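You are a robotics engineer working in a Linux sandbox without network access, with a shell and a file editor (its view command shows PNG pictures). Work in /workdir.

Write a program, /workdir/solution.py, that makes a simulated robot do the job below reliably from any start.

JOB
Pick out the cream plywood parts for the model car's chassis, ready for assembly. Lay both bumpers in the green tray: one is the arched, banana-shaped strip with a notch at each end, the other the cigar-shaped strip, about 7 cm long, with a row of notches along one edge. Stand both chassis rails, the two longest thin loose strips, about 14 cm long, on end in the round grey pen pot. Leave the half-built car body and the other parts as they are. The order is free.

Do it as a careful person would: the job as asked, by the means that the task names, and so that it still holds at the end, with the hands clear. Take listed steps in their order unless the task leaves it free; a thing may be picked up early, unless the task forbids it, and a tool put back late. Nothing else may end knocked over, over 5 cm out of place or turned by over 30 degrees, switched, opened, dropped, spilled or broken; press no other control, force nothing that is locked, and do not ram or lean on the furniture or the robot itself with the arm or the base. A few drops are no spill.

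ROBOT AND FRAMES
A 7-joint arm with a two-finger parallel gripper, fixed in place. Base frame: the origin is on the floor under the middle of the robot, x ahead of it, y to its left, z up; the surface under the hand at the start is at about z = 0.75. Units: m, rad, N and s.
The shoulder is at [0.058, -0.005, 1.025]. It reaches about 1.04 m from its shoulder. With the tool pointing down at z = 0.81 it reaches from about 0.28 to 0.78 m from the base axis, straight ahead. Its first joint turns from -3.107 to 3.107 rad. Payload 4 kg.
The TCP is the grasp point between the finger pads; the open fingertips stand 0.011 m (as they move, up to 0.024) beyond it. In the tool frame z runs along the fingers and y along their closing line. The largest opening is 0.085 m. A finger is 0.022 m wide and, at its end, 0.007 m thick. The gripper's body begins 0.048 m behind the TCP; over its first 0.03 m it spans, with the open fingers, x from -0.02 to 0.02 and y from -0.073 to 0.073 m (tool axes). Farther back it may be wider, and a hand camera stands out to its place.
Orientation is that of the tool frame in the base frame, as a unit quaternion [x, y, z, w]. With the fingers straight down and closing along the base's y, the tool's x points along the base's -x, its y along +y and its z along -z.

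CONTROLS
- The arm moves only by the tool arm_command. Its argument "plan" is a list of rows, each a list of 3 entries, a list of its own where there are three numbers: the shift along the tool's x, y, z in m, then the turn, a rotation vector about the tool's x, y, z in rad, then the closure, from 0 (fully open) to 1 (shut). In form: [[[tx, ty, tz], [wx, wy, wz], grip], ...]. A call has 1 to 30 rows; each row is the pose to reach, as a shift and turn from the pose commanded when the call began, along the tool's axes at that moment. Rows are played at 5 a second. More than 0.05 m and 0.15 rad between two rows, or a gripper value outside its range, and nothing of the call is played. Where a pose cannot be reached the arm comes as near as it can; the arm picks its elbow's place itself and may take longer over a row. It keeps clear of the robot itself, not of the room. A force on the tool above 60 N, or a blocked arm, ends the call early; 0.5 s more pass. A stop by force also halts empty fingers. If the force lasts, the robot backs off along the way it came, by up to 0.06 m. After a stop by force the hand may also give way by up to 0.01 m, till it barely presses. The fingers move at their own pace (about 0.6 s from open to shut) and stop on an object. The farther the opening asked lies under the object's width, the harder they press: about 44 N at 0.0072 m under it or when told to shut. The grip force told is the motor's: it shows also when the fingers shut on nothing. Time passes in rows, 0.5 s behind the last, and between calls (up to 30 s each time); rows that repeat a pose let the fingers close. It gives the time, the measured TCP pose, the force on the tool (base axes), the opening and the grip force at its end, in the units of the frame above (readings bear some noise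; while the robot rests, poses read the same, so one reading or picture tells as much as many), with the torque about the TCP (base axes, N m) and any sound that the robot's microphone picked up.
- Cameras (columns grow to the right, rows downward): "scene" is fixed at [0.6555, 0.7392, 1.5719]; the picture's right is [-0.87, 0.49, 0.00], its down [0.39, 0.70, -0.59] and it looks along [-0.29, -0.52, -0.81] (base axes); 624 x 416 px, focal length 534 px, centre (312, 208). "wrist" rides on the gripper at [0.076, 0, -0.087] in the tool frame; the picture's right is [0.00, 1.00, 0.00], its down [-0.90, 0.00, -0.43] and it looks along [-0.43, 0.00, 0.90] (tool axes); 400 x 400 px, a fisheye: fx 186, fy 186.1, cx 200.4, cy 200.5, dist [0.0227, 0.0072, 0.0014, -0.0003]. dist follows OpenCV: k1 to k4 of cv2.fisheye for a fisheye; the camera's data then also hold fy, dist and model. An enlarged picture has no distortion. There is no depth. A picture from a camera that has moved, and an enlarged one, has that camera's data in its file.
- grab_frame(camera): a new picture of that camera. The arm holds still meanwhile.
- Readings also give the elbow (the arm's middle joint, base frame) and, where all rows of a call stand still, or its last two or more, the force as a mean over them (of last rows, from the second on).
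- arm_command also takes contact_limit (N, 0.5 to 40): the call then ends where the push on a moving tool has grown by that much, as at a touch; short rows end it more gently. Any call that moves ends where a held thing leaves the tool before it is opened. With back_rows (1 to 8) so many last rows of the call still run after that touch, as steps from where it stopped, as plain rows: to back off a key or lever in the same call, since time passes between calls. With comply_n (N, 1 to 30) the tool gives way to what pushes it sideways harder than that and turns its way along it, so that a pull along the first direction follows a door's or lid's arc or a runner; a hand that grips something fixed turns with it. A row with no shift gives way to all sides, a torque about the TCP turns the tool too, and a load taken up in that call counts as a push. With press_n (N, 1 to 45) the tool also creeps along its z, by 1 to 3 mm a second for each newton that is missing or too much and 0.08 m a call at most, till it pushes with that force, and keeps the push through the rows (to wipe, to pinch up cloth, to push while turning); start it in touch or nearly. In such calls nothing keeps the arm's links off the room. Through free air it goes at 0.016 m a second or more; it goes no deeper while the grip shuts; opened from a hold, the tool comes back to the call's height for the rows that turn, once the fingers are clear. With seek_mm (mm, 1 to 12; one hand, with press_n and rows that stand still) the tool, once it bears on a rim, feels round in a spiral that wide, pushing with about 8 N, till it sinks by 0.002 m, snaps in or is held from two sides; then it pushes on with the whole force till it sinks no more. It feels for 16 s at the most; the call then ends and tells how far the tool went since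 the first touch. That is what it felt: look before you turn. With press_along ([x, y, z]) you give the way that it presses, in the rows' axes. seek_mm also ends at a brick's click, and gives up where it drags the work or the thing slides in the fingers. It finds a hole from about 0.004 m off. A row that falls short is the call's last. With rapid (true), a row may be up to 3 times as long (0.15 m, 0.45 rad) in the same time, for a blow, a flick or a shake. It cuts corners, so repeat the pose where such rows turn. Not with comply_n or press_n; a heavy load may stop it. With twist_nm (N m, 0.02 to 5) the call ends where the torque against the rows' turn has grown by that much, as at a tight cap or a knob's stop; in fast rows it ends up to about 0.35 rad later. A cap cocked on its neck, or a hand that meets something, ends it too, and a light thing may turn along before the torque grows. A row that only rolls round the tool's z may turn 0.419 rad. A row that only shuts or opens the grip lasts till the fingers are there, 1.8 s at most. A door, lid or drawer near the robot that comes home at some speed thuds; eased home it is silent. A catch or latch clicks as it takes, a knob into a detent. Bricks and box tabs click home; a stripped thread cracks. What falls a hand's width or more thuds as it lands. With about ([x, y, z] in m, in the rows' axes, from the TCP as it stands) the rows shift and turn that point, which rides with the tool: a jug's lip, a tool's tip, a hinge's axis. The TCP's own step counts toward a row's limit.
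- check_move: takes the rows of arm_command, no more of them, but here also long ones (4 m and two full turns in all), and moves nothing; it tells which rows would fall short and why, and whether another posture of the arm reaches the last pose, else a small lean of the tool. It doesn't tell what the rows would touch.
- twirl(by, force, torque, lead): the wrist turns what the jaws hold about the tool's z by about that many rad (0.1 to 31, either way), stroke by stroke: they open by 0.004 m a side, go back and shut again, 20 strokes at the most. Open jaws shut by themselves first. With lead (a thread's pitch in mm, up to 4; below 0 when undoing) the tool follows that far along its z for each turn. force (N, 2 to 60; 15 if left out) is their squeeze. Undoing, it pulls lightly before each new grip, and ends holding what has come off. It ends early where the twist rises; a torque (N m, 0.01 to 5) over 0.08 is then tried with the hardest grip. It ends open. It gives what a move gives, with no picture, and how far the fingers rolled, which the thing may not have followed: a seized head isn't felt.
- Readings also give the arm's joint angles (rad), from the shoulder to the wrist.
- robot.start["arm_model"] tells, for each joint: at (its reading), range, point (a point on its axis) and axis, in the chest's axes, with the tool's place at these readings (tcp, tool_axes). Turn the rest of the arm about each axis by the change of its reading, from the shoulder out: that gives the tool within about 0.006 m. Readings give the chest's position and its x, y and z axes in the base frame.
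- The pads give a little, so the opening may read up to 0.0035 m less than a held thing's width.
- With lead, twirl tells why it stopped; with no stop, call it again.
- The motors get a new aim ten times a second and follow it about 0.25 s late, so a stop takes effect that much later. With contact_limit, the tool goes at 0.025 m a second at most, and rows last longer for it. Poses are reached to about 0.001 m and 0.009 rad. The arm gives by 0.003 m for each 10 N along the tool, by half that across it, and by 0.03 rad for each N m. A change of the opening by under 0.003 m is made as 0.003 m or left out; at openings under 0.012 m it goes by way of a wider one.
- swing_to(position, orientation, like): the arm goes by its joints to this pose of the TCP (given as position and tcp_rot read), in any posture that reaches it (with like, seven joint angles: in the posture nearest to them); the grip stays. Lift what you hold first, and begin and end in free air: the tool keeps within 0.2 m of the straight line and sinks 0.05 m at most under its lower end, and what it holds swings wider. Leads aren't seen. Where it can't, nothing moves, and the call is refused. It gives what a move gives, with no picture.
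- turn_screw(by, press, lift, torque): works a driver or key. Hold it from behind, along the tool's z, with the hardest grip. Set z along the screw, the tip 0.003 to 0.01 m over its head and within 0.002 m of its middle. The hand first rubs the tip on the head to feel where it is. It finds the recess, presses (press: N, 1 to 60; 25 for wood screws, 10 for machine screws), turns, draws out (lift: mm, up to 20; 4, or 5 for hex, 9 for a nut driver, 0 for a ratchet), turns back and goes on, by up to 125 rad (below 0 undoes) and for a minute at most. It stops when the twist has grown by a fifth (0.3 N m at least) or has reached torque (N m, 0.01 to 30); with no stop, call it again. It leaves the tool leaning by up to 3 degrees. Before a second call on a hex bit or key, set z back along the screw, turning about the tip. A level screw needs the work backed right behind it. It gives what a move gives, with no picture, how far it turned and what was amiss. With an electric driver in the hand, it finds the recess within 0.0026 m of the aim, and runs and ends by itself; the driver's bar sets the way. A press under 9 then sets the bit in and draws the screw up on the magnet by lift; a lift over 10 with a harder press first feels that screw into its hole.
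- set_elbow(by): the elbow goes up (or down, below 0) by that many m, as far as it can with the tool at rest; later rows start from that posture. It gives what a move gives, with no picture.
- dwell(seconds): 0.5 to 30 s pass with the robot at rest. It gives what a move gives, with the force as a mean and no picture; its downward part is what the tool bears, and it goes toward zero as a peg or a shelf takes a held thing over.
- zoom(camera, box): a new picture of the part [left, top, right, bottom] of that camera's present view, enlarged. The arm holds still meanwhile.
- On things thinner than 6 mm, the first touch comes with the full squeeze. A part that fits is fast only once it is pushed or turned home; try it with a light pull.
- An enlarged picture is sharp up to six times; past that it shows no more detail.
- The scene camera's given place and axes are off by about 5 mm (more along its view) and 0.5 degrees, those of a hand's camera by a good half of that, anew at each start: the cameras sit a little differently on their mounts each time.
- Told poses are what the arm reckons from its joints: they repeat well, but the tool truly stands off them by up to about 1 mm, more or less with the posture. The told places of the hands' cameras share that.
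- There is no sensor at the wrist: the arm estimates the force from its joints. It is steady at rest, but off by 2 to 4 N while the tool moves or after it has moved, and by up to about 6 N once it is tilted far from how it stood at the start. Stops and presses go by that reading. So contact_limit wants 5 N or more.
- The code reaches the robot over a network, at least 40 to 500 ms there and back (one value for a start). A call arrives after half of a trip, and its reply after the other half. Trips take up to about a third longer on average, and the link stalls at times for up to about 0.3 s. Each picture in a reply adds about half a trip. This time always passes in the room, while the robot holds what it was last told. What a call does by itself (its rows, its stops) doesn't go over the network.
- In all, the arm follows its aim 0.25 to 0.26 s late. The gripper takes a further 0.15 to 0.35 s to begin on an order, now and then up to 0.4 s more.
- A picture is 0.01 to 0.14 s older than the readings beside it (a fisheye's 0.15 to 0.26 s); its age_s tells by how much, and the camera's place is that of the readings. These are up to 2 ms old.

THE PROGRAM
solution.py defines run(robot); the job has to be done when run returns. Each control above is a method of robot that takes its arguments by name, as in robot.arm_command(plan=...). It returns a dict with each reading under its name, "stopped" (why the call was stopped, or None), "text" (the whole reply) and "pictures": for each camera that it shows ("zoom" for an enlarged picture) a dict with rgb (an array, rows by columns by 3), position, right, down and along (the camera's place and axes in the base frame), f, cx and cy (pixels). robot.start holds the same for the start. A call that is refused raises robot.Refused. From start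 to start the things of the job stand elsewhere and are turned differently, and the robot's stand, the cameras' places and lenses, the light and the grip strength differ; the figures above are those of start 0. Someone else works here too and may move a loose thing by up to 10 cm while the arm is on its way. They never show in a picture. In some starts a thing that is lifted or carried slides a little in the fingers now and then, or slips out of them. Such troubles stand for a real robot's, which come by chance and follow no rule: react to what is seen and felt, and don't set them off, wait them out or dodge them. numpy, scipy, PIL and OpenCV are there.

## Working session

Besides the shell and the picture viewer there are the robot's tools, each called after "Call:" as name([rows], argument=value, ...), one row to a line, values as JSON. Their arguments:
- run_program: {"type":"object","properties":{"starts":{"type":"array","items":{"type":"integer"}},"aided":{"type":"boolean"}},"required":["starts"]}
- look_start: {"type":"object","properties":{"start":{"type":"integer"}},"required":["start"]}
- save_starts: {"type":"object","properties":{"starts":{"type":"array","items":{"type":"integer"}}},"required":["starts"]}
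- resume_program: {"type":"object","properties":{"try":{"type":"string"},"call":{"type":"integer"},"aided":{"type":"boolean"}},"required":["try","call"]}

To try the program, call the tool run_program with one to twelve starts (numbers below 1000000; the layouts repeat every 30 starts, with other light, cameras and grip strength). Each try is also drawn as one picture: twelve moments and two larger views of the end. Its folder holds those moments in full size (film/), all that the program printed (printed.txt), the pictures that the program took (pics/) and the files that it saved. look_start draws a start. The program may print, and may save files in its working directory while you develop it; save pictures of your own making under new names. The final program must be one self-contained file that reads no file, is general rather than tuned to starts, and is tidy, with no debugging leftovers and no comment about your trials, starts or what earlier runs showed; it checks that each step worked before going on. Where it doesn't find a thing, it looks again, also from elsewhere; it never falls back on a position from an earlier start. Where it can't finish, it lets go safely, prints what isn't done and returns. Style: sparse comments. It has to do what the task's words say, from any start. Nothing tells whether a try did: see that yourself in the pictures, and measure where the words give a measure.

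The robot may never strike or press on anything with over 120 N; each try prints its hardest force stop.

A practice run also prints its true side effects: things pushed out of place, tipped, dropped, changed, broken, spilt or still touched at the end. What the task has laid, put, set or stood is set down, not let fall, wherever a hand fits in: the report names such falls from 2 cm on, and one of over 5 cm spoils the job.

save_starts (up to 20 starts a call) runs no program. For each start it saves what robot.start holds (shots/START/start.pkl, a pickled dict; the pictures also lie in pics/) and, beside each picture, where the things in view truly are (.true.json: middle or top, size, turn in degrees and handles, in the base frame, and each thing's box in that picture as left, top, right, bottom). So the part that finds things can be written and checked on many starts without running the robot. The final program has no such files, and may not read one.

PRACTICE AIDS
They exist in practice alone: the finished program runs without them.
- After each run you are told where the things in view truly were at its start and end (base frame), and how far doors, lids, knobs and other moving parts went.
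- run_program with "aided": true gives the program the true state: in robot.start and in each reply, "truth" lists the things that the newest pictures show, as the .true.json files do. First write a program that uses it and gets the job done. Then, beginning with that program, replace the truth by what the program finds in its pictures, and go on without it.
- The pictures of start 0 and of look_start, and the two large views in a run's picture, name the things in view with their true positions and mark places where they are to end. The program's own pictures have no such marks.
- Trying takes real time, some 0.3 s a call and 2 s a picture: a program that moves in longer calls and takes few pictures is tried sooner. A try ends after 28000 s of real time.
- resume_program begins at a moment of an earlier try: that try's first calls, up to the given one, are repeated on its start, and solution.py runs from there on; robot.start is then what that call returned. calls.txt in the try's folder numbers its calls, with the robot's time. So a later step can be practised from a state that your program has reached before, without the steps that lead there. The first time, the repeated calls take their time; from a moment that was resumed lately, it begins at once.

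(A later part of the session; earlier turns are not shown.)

View /workdir/runs/019_start7/film.png

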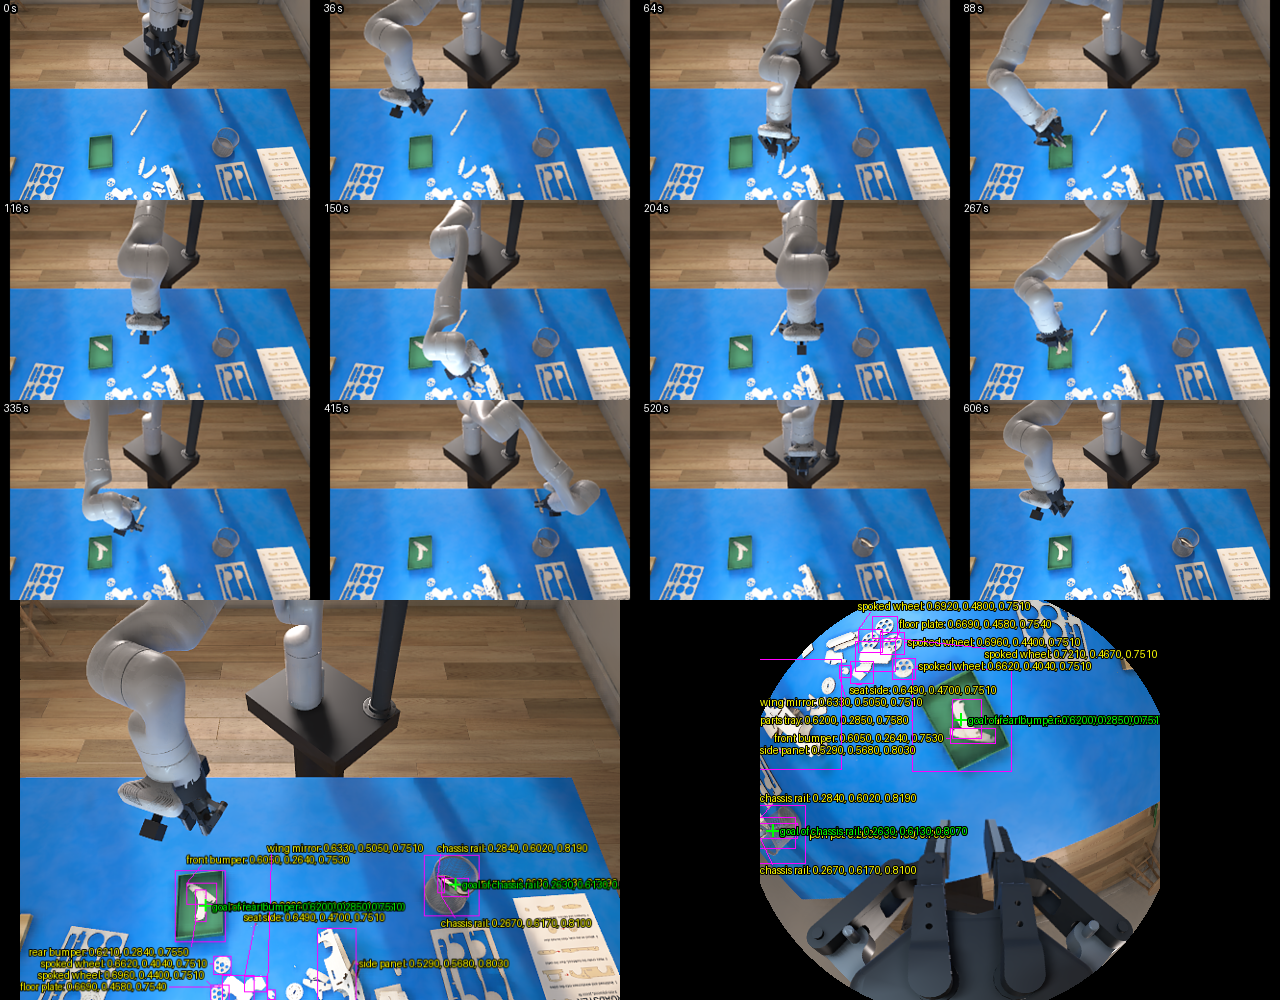

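```bash
cd /workdir; ls; ls runs | tail -20; wc -l src/*.py; cat src/a_head.py; cat src/c_arm.py
```

```text
dev
pics
runs
shots
solution.py
src
start0
013_start0
014_start1
014_start25
014_start3
015_start25
016_start0
016_start14
016_start15
016_start25
016_start8
017_start15
018_start2
019_start19
019_start20
019_start21
019_start22
019_start26
019_start5
019_start7
019_start9
  211 src/a_head.py
  380 src/b_vision.py
  251 src/c_arm.py
  660 src/d_job.py
 1502 total
"""Lay the model car's two bumpers in the green tray and stand its two rails in the pen pot."""
from dataclasses import dataclass, replace
from functools import lru_cache
from itertools import product

import cv2
import numpy as np
from scipy import ndimage
from scipy.optimize import minimize
from scipy.spatial.transform import Rotation

TABLE = 0.75
PLY = 0.003
FACE = TABLE + PLY
TRAY_HALF = np.array([0.065, 0.045])
TRAY_WALL = 0.003
TRAY_FLOOR = TABLE + 0.0015
TRAY_TOP = TABLE + 0.016
POT_RADIUS = 0.04
POT_FLOOR = TABLE + 0.003
POT_TOP = TABLE + 0.098
CLUTTER_TOP = TABLE + 0.085
REACH = 0.95
FULL_GAP = 0.085
PAD_HALF = 0.011
PAD_THICK = 0.007
UP = np.array([0.0, 0.0, 1.0])

# Outlines of the plywood parts: x, y in mm about the middle of the bounding box.
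RAIL_OUTLINE = [
    68.5, -6.5, 39.2, -6.5, 39.2, 0.5, 35.8, 0.5, 35.8, -6.5, -52.9, -6.5, -52.9, 0.6, -56.3, 0.6,
    -56.3, -6.5, -66.6, -6.5, -68.5, -1.6, -67.2, 2.4, -65.2, 4.7, -62.8, 5.9, -58.4, 6.5,
    -50.7, 6.5, -45.6, 5.9, -40.7, 4.2, -30.3, 3.5, -30.3, -1.5, -26.9, -1.5, -26.9, 3.5,
    -24.4, 3.5, -19.1, 1.6, 8.2, 1.6, 9.3, 3.5, 10.8, 3.5, 10.8, -1.5, 14.2, -1.5, 14.2, 3.5,
    21.5, 3.5, 27.5, 5.8, 31.1, 6.4, 41.7, 6.5, 47.7, 5.7, 55.8, 3.6, 68.5, 3.5, 68.5, 0.2,
    63.4, 0.2, 63.4, -3.2, 68.5, -3.2]
CIGAR_OUTLINE = [
    -35.6, -3.0, -35.5, 4.7, -26.5, 6.5, -16.9, 7.6, 2.8, 8.3, 21.2, 6.9, 34.3, 4.5, 35.6, -4.3,
    31.6, -5.3, 31.6, -1.4, 28.2, -1.4, 28.2, -5.9, 14.5, -7.8, 14.5, -3.5, 11.1, -3.5,
    11.1, -8.0, -4.6, -8.3, -11.0, -7.8, -11.0, -3.1, -14.4, -3.1, -14.4, -7.4, -27.6, -4.7,
    -27.6, 0.3, -31.0, 0.3, -31.0, -3.9]
BANANA_OUTLINE = [
    31.5, -10.5, 28.7, -10.5, 28.7, -5.2, 25.4, -5.2, 25.4, -10.5, 20.7, -10.5, 20.4, -8.8,
    19.3, -7.8, 15.5, -6.0, 8.3, -4.6, 0.2, -4.0, -8.1, -4.3, -14.6, -5.5, -19.0, -7.6,
    -20.4, -10.5, -24.2, -10.5, -24.2, -5.3, -27.6, -5.3, -27.6, -10.5, -31.5, -10.5,
    -31.1, -2.3, -30.4, 1.0, -28.0, 4.8, -25.5, 6.8, -21.9, 8.3, -14.2, 9.6, -2.9, 10.5,
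    8.0, 10.5, 17.5, 9.8, 25.2, 8.1, 29.0, 5.4, 30.7, 1.1]


# ---------------------------------------------------------------- geometry

def unit(v):
    return v / np.linalg.norm(v, axis=-1, keepdims=True)


def wrap(angle):
    return (angle + np.pi) % (2 * np.pi) - np.pi


def heading(yaw):
    return np.array([np.cos(yaw), np.sin(yaw), 0.0])


def turn(vector):
    return cv2.Rodrigues(np.asarray(vector, float))[0]


def turn_of(matrix):
    return Rotation.from_matrix(matrix).as_rotvec()


def at_height(xy, z):
    xy = np.asarray(xy, float)[..., :2]
    return np.concatenate([xy, np.full(xy.shape[:-1] + (1,), z)], -1)


def circle(count):
    a = np.arange(count) * 2 * np.pi / count
    return np.stack([np.cos(a), np.sin(a), 0 * a], 1)


def ramp(x, zero, one):
    return np.clip((x - zero) / (one - zero), 0, 1)


def polish(score, start, steps):
    """The nearest maximum of a score: (parameters, value)."""
    start, steps = np.asarray(start, float), np.asarray(steps, float)
    n = len(start)
    best = minimize(lambda v: -score(start + v * steps), np.zeros(n), method="Nelder-Mead",
                    options={"initial_simplex": np.vstack([np.zeros(n), np.eye(n)]),
                             "xatol": 0.03, "fatol": 1e-4, "maxfev": 90 * n})
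    return start + best.x * steps, -best.fun


def peaks(score, count, spacing):
    """The (row, column) of the highest places of a map, some way apart."""
    score = score.astype(np.float32)
    for _ in range(count):
        row, col = np.unravel_index(np.argmax(score), score.shape)
        yield row, col
        cv2.circle(score, (int(col), int(row)), int(spacing), -9, -1)


class Shape:
    """A flat part's outline, with probe points on both sides of it."""

    def __init__(self, name, outline):
        self.name = name
        corners = np.array(outline, np.float32).reshape(-1, 2)
        self.corners = corners.astype(float) / 1000
        self.length = np.ptp(self.corners[:, 0])
        sides = np.roll(self.corners, -1, 0) - self.corners
        counts = (np.linalg.norm(sides, axis=1) / 0.001).astype(int) + 1
        self.edge = np.vstack([a + side * (np.arange(n)[:, None] + 0.5) / n
                               for a, side, n in zip(self.corners, sides, counts)])
        outward = np.sign(cv2.contourArea(corners, oriented=True)) * unit(sides)[:, ::-1] * [1, -1]
        self.normals = np.repeat(outward, counts, 0)
        low, high = corners.min(0) - 4, corners.max(0) + 4
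        grid = np.array(list(product(np.arange(low[0], high[0], 0.73),
                                     np.arange(low[1], high[1], 0.47))))
        self.depth = np.array([cv2.pointPolygonTest(corners, tuple(p), True) for p in grid]) / 1000
        self.probes = grid / 1000


RAIL = Shape("chassis rail", RAIL_OUTLINE)
CIGAR = Shape("cigar-shaped bumper", CIGAR_OUTLINE)
BANANA = Shape("banana-shaped bumper", BANANA_OUTLINE)


@dataclass
class Part:
    """A shape in space; the columns of axes run along it, across it and off its upper face."""
    shape: Shape
    centre: np.ndarray
    axes: np.ndarray
    score: float = 0.0

    @property
    def yaw(self):
        return np.arctan2(self.axes[1, 0], self.axes[0, 0])

    @property
    def raised(self):
        return self.centre[2] > FACE + 0.001

    def points(self, local):
        return self.centre + local @ self.axes[:, :2].T

    def outline(self):
        return self.points(self.shape.edge)

    def ends(self):
        return self.points(np.array([[-0.5, 0], [0.5, 0]]) * self.shape.length)

    def foot(self):
        return min(self.ends(), key=lambda end: end[2])

    def surroundings(self, share):
        return self.outline() + share * (self.outline() - self.centre)

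    def moved(self, rotation, shift):
        return replace(self, centre=rotation @ self.centre + shift, axes=rotation @ self.axes)


def lying(shape, centre, yaw, mirror, score=0.0):
    axes = np.column_stack([heading(yaw), mirror * heading(yaw + np.pi / 2), UP])
    return Part(shape, centre, axes, score)


@dataclass
class Tray:
    centre: np.ndarray
    yaw: float
    score: float = 0.0

    def points(self, local, z):
        return at_height(self.centre, z) + at_height(local, 0) @ turn(self.yaw * UP).T

    def room(self, points):
        """How far points lie inside the walls."""
        local = (at_height(points, 0) - at_height(self.centre, 0)) @ turn(self.yaw * UP)
        return (TRAY_HALF - TRAY_WALL - np.abs(local[..., :2])).min(-1)

    def walls(self):
        corners = TRAY_HALF * np.array([[1, 1], [-1, 1], [-1, -1], [1, -1]])
        ring = np.vstack([np.linspace(a, b, 40) for a, b in zip(corners, np.roll(corners, 1, 0))])
        inner = ring * (1 - TRAY_WALL / TRAY_HALF)
        return np.vstack([self.points(r, z) for r in (ring, inner)
                          for z in (TABLE + 0.008, TRAY_TOP)])


class Grid:
    """A raster over the table: columns along x, rows along y."""

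    def __init__(self, low, high, step):
        self.low, self.step = np.asarray(low, float)[:2], step
        size = np.maximum(np.ceil((np.asarray(high)[:2] - self.low) / step).astype(int), 8)
        self.xy = self.low + step * np.stack(np.meshgrid(np.arange(size[0]), np.arange(size[1])), -1)
        self.shape = self.xy.shape[:2]

    @classmethod
    def around(cls, centre, half, step):
        return cls(centre[:2] - half, centre[:2] + half, step)

    def fill(self, polygon):
        mask = np.zeros(self.shape, np.uint8)
        cells = np.round((polygon[:, :2] - self.low) / self.step).astype(np.int32)
        return cv2.fillPoly(mask, [cells], 1) > 0


# ---------------------------------------------------------------- arm

class Mishap(Exception):
    """A step did not go as planned."""


@dataclass
class Pose:
    """A TCP pose: tool x heads along yaw (not wrapped), tilt swings the fingers that way."""
    p: np.ndarray
    yaw: float
    tilt: float = 0.0
    lean: float = 0.0

    @property
    def R(self):
        return turn(self.yaw * UP) @ turn([self.lean, 0, 0]) @ turn([0, -self.tilt, 0]) * [1, -1, -1]

    def shifted(self, by):
        return replace(self, p=self.p + by)

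    def unwound(self, roll=0.0):
        """The same pose, with the yaw that leaves the last joint nearest to a given roll."""
        ahead = np.arctan2(self.p[1], self.p[0]) + roll
        return replace(self, yaw=ahead + wrap(self.yaw - ahead))

    def carry(self, part):
        """A part given in the tool frame, in the base frame."""
        return part.moved(self.R, self.p)

    def take(self, part):
        return part.moved(self.R.T, -self.R.T @ self.p)


def between(poses, step, swing):
    """Poses along straight legs, at most step and swing apart; the first is left out."""
    path = []
    for a, b in zip(poses, poses[1:]):
        u, v = (np.r_[pose.p, pose.yaw, pose.tilt, pose.lean] for pose in (a, b))
        count = max(np.linalg.norm(v[:3] - u[:3]) / step, np.linalg.norm(v[3:] - u[3:]) / swing, 1)
        path += [Pose(w[:3], *w[3:]) for w in np.linspace(u, v, int(np.ceil(count)) + 1)[1:]]
    return path


def tip_length(gap):
    """How far the fingertips stand beyond the TCP; they swing on links as they close."""
    return np.sqrt(0.0575 ** 2 - (gap / 2 - 0.0055) ** 2) - 0.033


def tip_corners(gap):
    y = gap / 2 + PAD_THICK
    return np.array(list(product((-PAD_HALF, PAD_HALF), (-y, y), [tip_length(gap)])))


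def box_distance(points, low, high):
    out = np.maximum(low - points, points - high)
    return np.linalg.norm(np.maximum(out, 0), axis=-1) + np.minimum(out.max(-1), 0)


def hand_boxes(gap):
    """The +y half of the hand as boxes in the tool frame, from the pad back to the wrist."""
    tip, y = tip_length(gap), gap / 2
    return np.array([
        [[-PAD_HALF, y, tip - 0.038], [PAD_HALF, y + PAD_THICK, tip]],
        [[-PAD_HALF, y, tip - 0.045], [PAD_HALF, y + 0.013, tip - 0.007]],
        [[-0.015, 0, tip - 0.055], [0.015, y + 0.026, tip - 0.036]],
        [[-0.019, 0, -0.047], [0.019, y + 0.041, -0.028]],
        [[-0.020, 0, -0.100], [0.020, min(y + 0.055, 0.075), -0.047]],
        [[-0.055, 0, -0.122], [0.098, 0.018, -0.081]],
        [[-0.038, 0, -0.330], [0.038, 0.038, -0.098]],
        [[0.030, 0, -0.175], [0.078, 0.047, -0.133]]])


def clearance(pose, gap, obstacles, load=None):
    """The distance, up to 0.03 m, from the hand and what it holds to a cloud of points."""
    boxes, tip = hand_boxes(gap), tip_length(gap)
    local = (obstacles - pose.p) @ pose.R
    local = local[(np.abs(local[:, 1]) < 0.105) & (np.abs(local[:, 0] - 0.03) < 0.15)]
    folded = np.column_stack([local[:, 0], np.abs(local[:, 1]), local[:, 2]])
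    least = box_distance(folded[folded[:, 2] < tip + 0.03, None], boxes[:, 0], boxes[:, 1]).min(initial=0.03)
    if load is not None:
        half = load.shape.corners.max(0)
        inside = box_distance((local - load.centre) @ load.axes, np.r_[-half, -PLY], np.r_[half, 0])
        least = min(least, inside.min(initial=0.03))
    return least


class Kinematics:
    def __init__(self, start):
        model = start["arm_model"]
        chest, origin = np.array(start["chest axes"]).T, np.array(start["chest position"])
        self.zero = np.array(model["at"])
        self.low, self.high = np.array(model["range"]).T
        self.points = np.array(model["point"]) @ chest.T + origin
        self.axes = unit(np.array(model["axis"]) @ chest.T)
        self.tcp = chest @ model["tcp"] + origin
        self.tool = Rotation.from_matrix(chest @ np.array(model["tool_axes"]).T).as_matrix()

    def forward(self, q):
        R, t, points, axes = np.eye(3), np.zeros(3), [], []
        for point, axis, angle in zip(self.points, self.axes, q - self.zero):
            points.append(R @ point + t)
            axes.append(R @ axis)
            R = R @ turn(axis * angle)
            t = points[-1] - R @ point
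        return R @ self.tcp + t, R @ self.tool, np.array(points), np.array(axes)

    def solve(self, pose, q):
        """Joint angles near q that reach a pose, or None."""
        goal = pose.R
        for _ in range(30):
            p, R, points, axes = self.forward(q)
            error = np.r_[pose.p - p, 0.3 * cv2.Rodrigues(goal @ R.T)[0].ravel()]
            if np.linalg.norm(error) < 5e-4:
                return q
            J = np.vstack([np.cross(axes, p - points).T, 0.3 * axes.T])
            change = J.T @ np.linalg.solve(J @ J.T + 1e-4 * np.eye(6), error)
            q = np.clip(q + change * min(1, 0.4 / np.abs(change).max()), self.low + 0.03, self.high - 0.03)
        return None

    def in_reach(self, pose):
        shoulder, elbow, wrist = self.points[[1, 3, 5]]
        span = np.linalg.norm(pose.p - pose.R[:, 2] * np.linalg.norm(self.tcp - wrist) - shoulder)
        return 0.24 < span < np.linalg.norm(elbow - shoulder) + np.linalg.norm(wrist - elbow) - 0.003

    def drawn_in(self, pose):
        """The pose, moved towards the base as far as it takes to reach it."""
        poses = (pose.shifted(-by * unit(at_height(pose.p, 0))) for by in np.arange(0, 0.3, 0.01))
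        return next(filter(self.in_reach, poses), pose)

    def upright(self, pose):
        """The elbow-up posture at a pose whose tool points about down."""
        ahead = np.arctan2(pose.p[1], pose.p[0] - self.points[0, 0])
        return self.solve(pose, np.array([ahead, 0.5, 0, 1.6, 0, 1.0, pose.yaw - ahead]))

    def strain(self, q):
        """A cost for joints near their ends, a stretched wrist or an elbow swung out."""
        room = np.minimum(q - self.low, self.high - q)
        return (ramp(room, 0.3, 0.03) ** 2).sum() + ramp(q[5], 0.45, 0.05) ** 2 + 0.5 * q[2] ** 2

    def trace(self, q, poses):
        """Follow legs between poses: the last posture (None if out of reach) and the worst strain."""
        worst = 0.0
        for pose in between(poses, 0.08, 0.3):
            q = self.solve(pose, q)
            if q is None:
                return None, np.inf
            worst = max(worst, self.strain(q))
        return q, worst


class Arm:
    def __init__(self, robot):
        self.robot, self.kinematics = robot, Kinematics(robot.start)
        self.closure, self.load = 0.0, None
        self.read(robot.start)
        self.pose = self.measured

    def read(self, reply):
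        self.q = np.array(reply["joint angles"])
        self.gap, self.squeeze = reply["finger_gap"], reply["grasp_force"]
        yaw, lean, tilt = Rotation.from_matrix(
            Rotation.from_quat(reply["tcp_rot"]).as_matrix() * [1, -1, -1]).as_euler("ZXY")
        self.measured = Pose(np.array(reply["position"]), yaw, -tilt, lean).unwound(self.q[6])

    def settle(self):
        self.read(self.robot.dwell(seconds=0.8))

    def rows(self, path):
        R, rows, last = self.pose.R, [], np.zeros(3)
        for pose in path:
            spin = turn_of(R.T @ pose.R)
            if np.linalg.norm(spin - last) > np.pi:
                spin -= 2 * np.pi * unit(spin)
            rows.append([((pose.p - self.pose.p) @ R).tolist(), spin.tolist(), self.closure])
            last = spin
        return rows

    def can_follow(self, poses):
        path = between([self.pose] + poses, 0.3, 0.7)[:30]
        try:
            return not self.robot.check_move(plan=self.rows(path)).get("would fall short")
        except self.robot.Refused:
            return True

    def play(self, path, **limits):
        """Returns why the rows were stopped, if they were."""
        reply = self.robot.arm_command(plan=self.rows(path), **limits)
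        self.read(reply)
        self.pose = self.measured if reply["stopped"] else path[-1]
        if self.load is not None and (self.gap < 0.005 or "left the tool" in (reply["stopped"] or "")):
            self.load = None
            raise Mishap("the part slipped out of the fingers")
        return reply["stopped"]

    def go(self, *poses, step=0.035, **limits):
        path = between([self.pose, *poses], step, 0.1)
        for k in range(0, len(path), 24):
            stopped = self.play(path[k:k + 24], **limits)
            if stopped:
                raise Mishap(stopped)
        off, askew = self.measured.p - self.pose.p, turn_of(self.measured.R.T @ self.pose.R)
        if np.linalg.norm(off) > 0.005 or np.linalg.norm(askew) > 0.04:
            self.pose = self.measured
            raise Mishap("the arm fell short")

    def rise(self, height):
        """Go straight up as far as the arm reaches, then up and inwards."""
        if self.pose.p[2] < height - 0.001:
            top = replace(self.pose, p=at_height(self.pose.p, height))
            straight = list(filter(self.kinematics.in_reach, between([self.pose, top], 0.01, 1)))
            self.go(*straight[-1:], self.kinematics.drawn_in(top))

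    def touch(self, goal, early, late):
        """Feel straight down to a pose, slowly from early above it to late under it.

        Returns how far above the pose the touch came, or None.
        """
        for height, step, limit in ((early, 0.005, 10), (-late, 0.001, 5)):
            path = between([self.pose, goal.shifted(height * UP)], step, 0.1)
            for k in range(0, len(path), 30):
                if self.play(path[k:k + 30], contact_limit=limit):
                    self.pose = replace(goal, p=at_height(goal.p, self.measured.p[2]))
                    return self.measured.p[2] - goal.p[2]
        return None

    def grip(self, gap):
        self.closure = float(np.clip(1 - gap / FULL_GAP, 0, 1))
        self.play([self.pose])

    def release(self, gap):
        self.load = None
        self.grip(gap)
        if self.gap < gap - 0.003:
            self.grip(gap)

    def swing(self, pose):
        """Go by the joints to the upright posture at a pose; False if that can't be done."""
        q = self.kinematics.upright(pose)
        if q is None:
            return False
        try:
            reply = self.robot.swing_to(position=pose.p.tolist(), like=q.tolist(),
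                                        orientation=Rotation.from_matrix(pose.R).as_quat().tolist())
        except self.robot.Refused:
            return False
        self.read(reply)
        self.pose = self.measured if reply["stopped"] else pose.unwound(self.q[6])
        return not reply["stopped"]
```

```bash
cd /workdir; sed -n 1,330p src/d_job.py
```

```text
# ---------------------------------------------------------------- grasps and placements

LOOK_HEIGHT = TABLE + 0.205
APPROACH = 0.11
HOVER = 0.03
POT_HOVER = 0.15
RAIL_LEAN = np.radians(14)
RELEASE_GAP = 0.025
SURE = 0.78


@lru_cache(None)
def waist(shape, along, slope):
    """How pads whose lower edges rise along a shape close on it: middle, width, heading and wedge.

    The wedge is the pads' urge to climb onto the part where it widens under their rising edges.
    """
    reach = PLY / abs(slope)
    fits = []
    for skew in [0.0] if shape is RAIL else np.radians(np.arange(-24, 25, 2)):
        axes = turn(skew * UP)[:2, :2]
        run, across = ((shape.edge - [along, 0]) @ axes * [np.sign(slope), 1]).T
        held, beyond = (across[(run > -reach / 2 - 0.001) & (run < reach / 2 + more)] for more in (0, 0.004))
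        middle = [along, 0] + axes[:, 1] * (held.min() + held.max()) / 2
        fits.append((middle, np.ptp(held), skew, (np.ptp(beyond) - np.ptp(held)) / 0.004 / abs(slope)))
    return min(fits, key=lambda fit: fit[1] + 0.002 * abs(fit[2]))


@dataclass
class Grasp:
    """A pinch across a lying part, with the corners of tilted pads."""
    along: float
    facing: int
    tilt: float

    def waist(self, shape):
        return waist(shape, self.along, self.facing * np.tan(self.tilt))

    def on(self, part):
        """The pose with the fingertips on the part's bed, the opening for it, and the width held."""
        middle, width, skew, _ = self.waist(part.shape)
        gap = width + (0.012 if part.shape is RAIL else 0.008)
        way = self.facing * part.axes @ heading(skew)
        pose = Pose(np.zeros(3), np.arctan2(way[1], way[0]), self.tilt)
        corner = np.array([-np.sign(self.tilt) * PAD_HALF, 0, tip_length(gap)])
        p = part.points(middle) - PLY / 2 / np.tan(self.tilt) * heading(pose.yaw) - pose.R @ corner
        return replace(pose, p=p - PLY * UP).unwound(), gap, width


def grasp_options(shape):
    """Grasps with their costs: a bumper by its middle, a rail by one end with the hand leaning back."""
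    if shape is RAIL:
        spots = [(-0.049, 1, 0), (0.0445, -1, 0.3), (-0.057, 1, 1.2), (0.06, -1, 2)]
        tilts = [(30, 0), (20, 0.3), (38, 0.5), (12, 1.2)]
    else:
        places = (0, 4, -4, 8, -8) + ((12, -12) if shape is BANANA else (21, -21))
        spots = [(x / 1000, facing, abs(x) / 16) for x in places for facing in (1, -1)]
        tilts = [(sign * a, cost) for a, cost in ((21, 0), (14, 0.1), (29, 0.4), (9, 0.8)) for sign in (1, -1)]
    grasps = [(a + b, Grasp(along, facing, np.radians(tilt)))
              for (along, facing, a), (tilt, b) in product(spots, tilts)]
    return [(cost + 5 * ramp(grasp.waist(shape)[3], 0.15, 1.2), grasp) for cost, grasp in grasps]


def shortfall(distance, wanted):
    """A cost that is zero from the wanted distance on and large at a collision."""
    lack = max(1 - distance / wanted, 0)
    return 3 * lack ** 2 + 4 * (distance < 0.001)


def cheapest(options, extra, tries):
    """Rank (cost, option) pairs, working out the extra cost only where it could matter."""
    ranked = []
    for cost, option in sorted(options, key=lambda pair: pair[0])[:tries]:
        if len(ranked) > 2 and cost > ranked[2][0] - 0.3 or ranked and ranked[0][0] < cost - 0.5:
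            break
        more = extra(option)
        if np.isfinite(more):
            ranked = sorted(ranked + [(cost + more, option)], key=lambda pair: pair[0])
    return ranked


def resting(held, spot, yaw, tip=0.0):
    """The pose that has a held part lying on a spot, level but for a tip."""
    level = np.clip(np.arctan(held.axes[2, 0] / held.axes[0, 0]), -0.8, 0.8)
    pose = Pose(np.zeros(3), yaw, level + tip)
    part = pose.carry(held)
    lowest = min(part.outline()[:, 2].min() - PLY, (tip_corners(0.016) @ pose.R[2]).min())
    return replace(pose, p=spot - at_height(part.centre, lowest)).unwound()


def lay_options(tray, held, laid):
    """Poses that lay a held bumper in the tray, with their costs."""
    slots = [(side * 0.026, 0, yaw) for side in (1, -1) for yaw in (55, 70, 110, 125)]
    slots += [(0, side * 0.017, 0) for side in (1, -1)]
    if len(laid):
        slots += product((-0.034, -0.017, 0.017, 0.034), (-0.018, 0, 0.018), range(0, 180, 30))
    obstacles = np.vstack([tray.walls(), laid])
    options = []
    for (x, y, yaw), flip, (tip, cost) in product(slots, (0, 180), ((0, 0), (0.2, 3), (-0.2, 3))):
        pose = resting(held, tray.points([x, y], TRAY_FLOOR), tray.yaw + np.radians(yaw + flip), tip)
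        room = min(tray.room(pose.carry(held).outline()).min(), clearance(pose, RELEASE_GAP, obstacles, held))
        options.append((cost + shortfall(room, 0.011), pose))
    return options


def stand_options(pot, held, standing):
    """Poses that set a held rail's free end on the pot's floor, its top leaning near the far rim."""
    way = held.axes[:, 0] * np.sign(held.axes[:, 0] @ [0.8, 0, 0.6])
    foot = held.centre + way * RAIL.length / 2 - held.axes[:, 2] * PLY / 2
    tilt = RAIL_LEAN - np.arctan2(way[0], way[2])
    others = np.vstack([np.linspace(a, b, 40) for a, b in standing] + [np.zeros((0, 3))])
    rim = at_height(pot, POT_TOP) + (POT_RADIUS - 0.001) * circle(72)
    spots = ((0.011, 0.002), (-0.011, 0.002), (0.014, -0.01), (-0.014, -0.01))
    options = []
    for bearing, (aside, back) in product(np.radians(np.arange(-165, 166, 15)), spots):
        pose = Pose(np.zeros(3), np.arctan2(pot[1], pot[0]) + bearing, tilt)
        spot = at_height(pot, POT_FLOOR) - back * heading(pose.yaw) + aside * heading(pose.yaw + np.pi / 2)
        pose = replace(pose, p=spot - pose.R @ foot)
        room = min(clearance(pose.shifted(up * UP), RELEASE_GAP, others, held) for up in (0, 0.03, 0.06, 0.09))
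        cost = shortfall(room - 0.006, 0.016) + shortfall(clearance(pose, RELEASE_GAP, rim), 0.008)
        # Rails that lean different ways can be told apart afterwards.
        cost += sum(ramp(unit(at_height(a - b, 0)) @ heading(pose.yaw), 0.6, 0.9) for a, b in standing)
        options.append((cost + 0.5 * (back < 0), pose))
    return options


def descent(goal, held):
    """The way down to a placing pose; it begins where the camera sees the place past the part."""
    if held.shape is not RAIL:
        return [goal.shifted(HOVER * UP), goal]
    hover, lookout = goal.shifted(POT_HOVER * UP), replace(goal, tilt=max(goal.tilt, -0.5))
    return [lookout.shifted(hover.carry(held).foot() - lookout.carry(held).foot()), hover, goal]


# ---------------------------------------------------------------- looking

class Bench:
    """What is known of the table and the things on it, and the looks that keep it up to date."""

    def __init__(self, robot, arm):
        self.robot, self.arm = robot, arm
        pictures = robot.start["pictures"]
        self.home, self.home_view = arm.pose, View(pictures["wrist"])
        self.offset, self.calibrated = np.zeros(3), False
        self.table = table_outline([View(picture) for picture in pictures.values()])
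        self.grid = Grid(np.maximum(self.table.min(0), -REACH) - 0.04,
                         np.minimum(self.table.max(0), REACH) + 0.04, 0.003)
        self.levels = np.linspace(TRAY_TOP + 0.004, CLUTTER_TOP, 9)
        self.solid = np.array([self.grid.fill(self.table)] * len(self.levels))
        self.pot = self.tray = None
        self.leads = {thing: [] for thing in ("pot", "tray", RAIL, CIGAR, BANANA)}
        self.fresh, self.laid, self.standing = set(), {}, []

    def workspace(self, grid):
        top = ndimage.binary_dilation(grid.fill(self.table), iterations=int(0.02 / grid.step))
        return top & (np.linalg.norm(grid.xy, axis=-1) < REACH)

    def frame(self, name):
        centre, yaw = (self.pot, 0.0) if name == "pot" else (self.tray.centre, self.tray.yaw)
        return Pose(at_height(centre, 0), yaw)

    def wrist_view(self, picture):
        tool = self.arm.measured.R
        return View(picture, tool @ self.offset, tool)

    def zoom(self, points):
        """A wrist close-up that takes in some points."""
        self.arm.settle()
        now, view = self.arm.measured, self.home_view
        uv = view.pixels(((points - now.p) @ now.R - self.offset) @ self.home.R.T + self.home.p)
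        size = np.array(view.blue.shape[::-1])
        half = np.clip(np.ptp(uv, axis=0).max() / 2 + 4, 20, 0.35 * size[0])
        middle = np.clip((uv.min(0) + uv.max(0)) / 2, half + 12, size - half - 12)
        box = [int(v) for v in np.r_[middle - half, middle + half]]
        return self.wrist_view(self.robot.zoom(camera="wrist", box=box)["pictures"]["zoom"])

    def calibrate(self):
        arm = self.arm
        pads = np.vstack([tip_corners(FULL_GAP), tip_corners(0.02) + [0.008, 0, 0]])
        views, gaps = [], []
        for gap in (FULL_GAP, 0.026):
            arm.grip(gap)
            views.append(self.zoom(arm.measured.p + pads @ arm.measured.R.T))
            gaps.append(arm.gap)
        offset, score = camera_offset(*views, gaps, arm.measured.p)
        if score > 0.5:
            self.offset, self.calibrated = offset, True

    def glance(self):
        """A wide wrist picture: it clears free space and brings pot and tray up to date."""
        view = self.wrist_view(self.robot.grab_frame(camera="wrist")["pictures"]["wrist"])
        if self.arm.load is not None:
            view.hide(self.arm.measured.carry(self.arm.load).outline())
        self.carve(view)
        grid = Grid.around(view.eye, 0.3, 0.003)
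        allowed = self.workspace(grid)
        self.fresh = set()
        pot, score = find_pot(view, grid, allowed)
        shift = at_height(pot - self.pot, 0) if self.pot is not None else UP
        if score > (0.5 if np.linalg.norm(shift) < 0.012 else 1.15):
            self.standing = [(foot + shift, top + shift) for foot, top in self.standing]
            self.pot, self.leads["pot"] = pot, [pot]
            self.fresh.add("pot")
        tray = find_tray(view, grid, allowed)
        if tray:
            if self.tray is not None:
                tray.yaw = self.tray.yaw + wrap(2 * (tray.yaw - self.tray.yaw)) / 2
            self.tray, self.leads["tray"] = tray, [tray.centre]
            self.fresh.add("tray")
        return view

    def carve(self, view):
        """Space is free along every ray that ends on the table or on something small."""
        grid = Grid.around(view.eye, 0.45, 0.0015)
        ground = at_height(grid.xy, FACE)
        seen = view.sees(ground) & (np.linalg.norm(ground - view.eye, axis=-1) < 0.5)
        low = view.top(np.maximum(view.bare, view.green), grid, FACE) > 0.5
        inland = ndimage.binary_erosion(grid.fill(self.table), iterations=20, border_value=1)
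        labels, _ = ndimage.label(ndimage.binary_opening(~((low | ~inland) & seen)))
        free = (np.bincount(labels.ravel()) * grid.step ** 2 < 0.002)[labels] | (labels == 0)
        free = (ndimage.binary_erosion(free) & seen).astype(np.uint8)
        for layer, z in zip(self.solid, self.levels):
            cells = (view.onto(at_height(self.grid.xy, z), FACE)[..., :2] - grid.low) / grid.step
            layer &= cv2.remap(free, cells.astype(np.float32), None, cv2.INTER_NEAREST) == 0

    def survey(self):
        """Note where the scene camera suggests to look for each thing."""
        whole = View(self.robot.grab_frame(camera="scene")["pictures"]["scene"])
        area = self.workspace(self.grid)
        (pot, score), tray = find_pot(whole, self.grid, area), find_tray(whole, self.grid, area)
        self.leads["pot"] = [pot] if score > 0.7 else []
        self.leads["tray"] = [tray.centre] if tray else []
        ground, size = at_height(self.grid.xy[area], FACE), np.array(whole.blue.shape[::-1])
        ground = ground[whole.sees(ground)]
        found = []
        if len(ground):
            uv = whole.pixels(ground)
            span = size * np.clip(0.0013 / whole.grain(ground.mean(0)), 0.4, 0.6)
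            low, high = np.minimum(uv.min(0), size - span), np.maximum(uv.max(0) - span, 0)
            counts = np.ceil(np.maximum(high - low, 0) / (0.7 * span)).astype(int) + 1
            for corner in product(*map(np.linspace, low, high, counts)):
                inside = np.all((uv > corner) & (uv < corner + span), 1)
                if inside.mean() > 0.04:
                    box = [int(v) for v in np.r_[corner, corner + span]]
                    view = View(self.robot.zoom(camera="scene", box=box)["pictures"]["zoom"])
                    grid = Grid(ground[inside].min(0) - 0.03, ground[inside].max(0) + 0.03, 0.002)
                    for shape in (RAIL, CIGAR, BANANA):
                        found += find_parts(view, shape, grid, 3, self.workspace(grid))
        for shape in (RAIL, CIGAR, BANANA):
            spots = []
            for part in sorted(found, key=lambda p: -p.score):
                apart = all(np.linalg.norm(part.centre - spot) > 0.015 for spot in spots)
                if part.shape is shape and part.score > 0.7 and apart:
                    spots.append(part.centre)
            self.leads[shape] = spots[:3]

    def go_over(self, spot):
        """Bring the wrist camera over a spot, high above everything."""
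        arm = self.arm
        ahead = np.arctan2(spot[1], spot[0])
        radius = np.clip(np.hypot(*spot[:2]) - 0.076, 0.33, 0.7)
        height = LOOK_HEIGHT
        if arm.load is not None:
            height += max(np.linalg.norm(arm.load.ends(), axis=1).max() - 0.05, 0)
        pose = arm.kinematics.drawn_in(Pose(at_height(radius * heading(ahead), height), ahead))
        arm.rise(height)
        twisted = abs(arm.q[2]) > 0.7 or abs(arm.q[4]) > 1.7
        if arm.load is None and (twisted or arm.kinematics.trace(arm.q, [arm.pose, pose])[0] is None):
            arm.rise(height + 0.05)
            arm.swing(arm.kinematics.drawn_in(pose.shifted(0.05 * UP)))
        arm.go(pose)

    def look_at(self, spot):
        self.go_over(spot)
        if not self.calibrated and self.arm.load is None:
            self.calibrate()
        return self.glance()

    def places(self, thing):
        """Where to look: where it was seen last, where the scene camera has it now, then everywhere."""
        yield from self.leads[thing][:1]
        self.go_over(self.home.p)
        self.arm.rise(self.home.p[2])
        self.survey()
        yield from list(self.leads[thing])
        ring = [r * heading(a) for r, step in ((0.42, 0.6), (0.68, 0.33)) for a in np.arange(-2, 2, step)]
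        table = self.table.astype(np.float32)
        yield from sorted((p for p in ring if cv2.pointPolygonTest(table, tuple(p[:2]), False) > 0),
                          key=lambda p: np.arctan2(p[1], p[0]))

    def locate(self, name):
        """Find the pot or the tray and look at it from above."""
        for spot in self.places(name):
            self.look_at(spot)
            if name in self.fresh:
                if np.linalg.norm(self.leads[name][0] - spot[:2]) > 0.04:
                    self.look_at(self.leads[name][0])
                return
        raise Mishap(f"the {name} was not found")

    def inspect(self, shape, spot):
        """A close-up of a spot: the part if it lies there, and the view."""
        view = self.zoom(at_height(spot, FACE) + (shape.length / 2 + 0.028) * circle(16))
        grid = Grid.around(spot, shape.length / 2 + 0.04, 0.001)
        parts = find_parts(view, shape, grid, 2)
        if parts and parts[0].score > SURE:
            return settled(view, parts[0]), view
        part = find_overlying(view, shape, grid)
        return (settled(view, part, FACE + PLY) if part.score > SURE else None), view

    def hints(self, shape, spot):
        """Places round a spot that deserve a close look."""
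        grid = Grid.around(spot, 0.24, 0.002)
        seen = find_parts(self.look_at(spot), shape, grid, 5, self.workspace(grid))
        hints = [part.centre for part in seen[:2] if part.score > 0.7]
        yield from hints
        if all(np.linalg.norm(hint[:2] - spot[:2]) > 0.02 for hint in hints):
            yield spot
        view = self.zoom(at_height(spot, FACE) + 0.17 * circle(16))
        part = find_overlying(view, shape, Grid.around(spot, 0.18, 0.001))
        if part.score > 0.6:
            yield part.centre

    def find(self, shape):
        """Find a loose part and look at it from above: (part, view), or None."""
        for spot in self.places(shape):
            for hint in self.hints(shape, spot):
                part, view = self.inspect(shape, hint)
                if part and np.linalg.norm(part.centre[:2] - spot[:2]) > 0.05:
                    self.look_at(part.centre)
```

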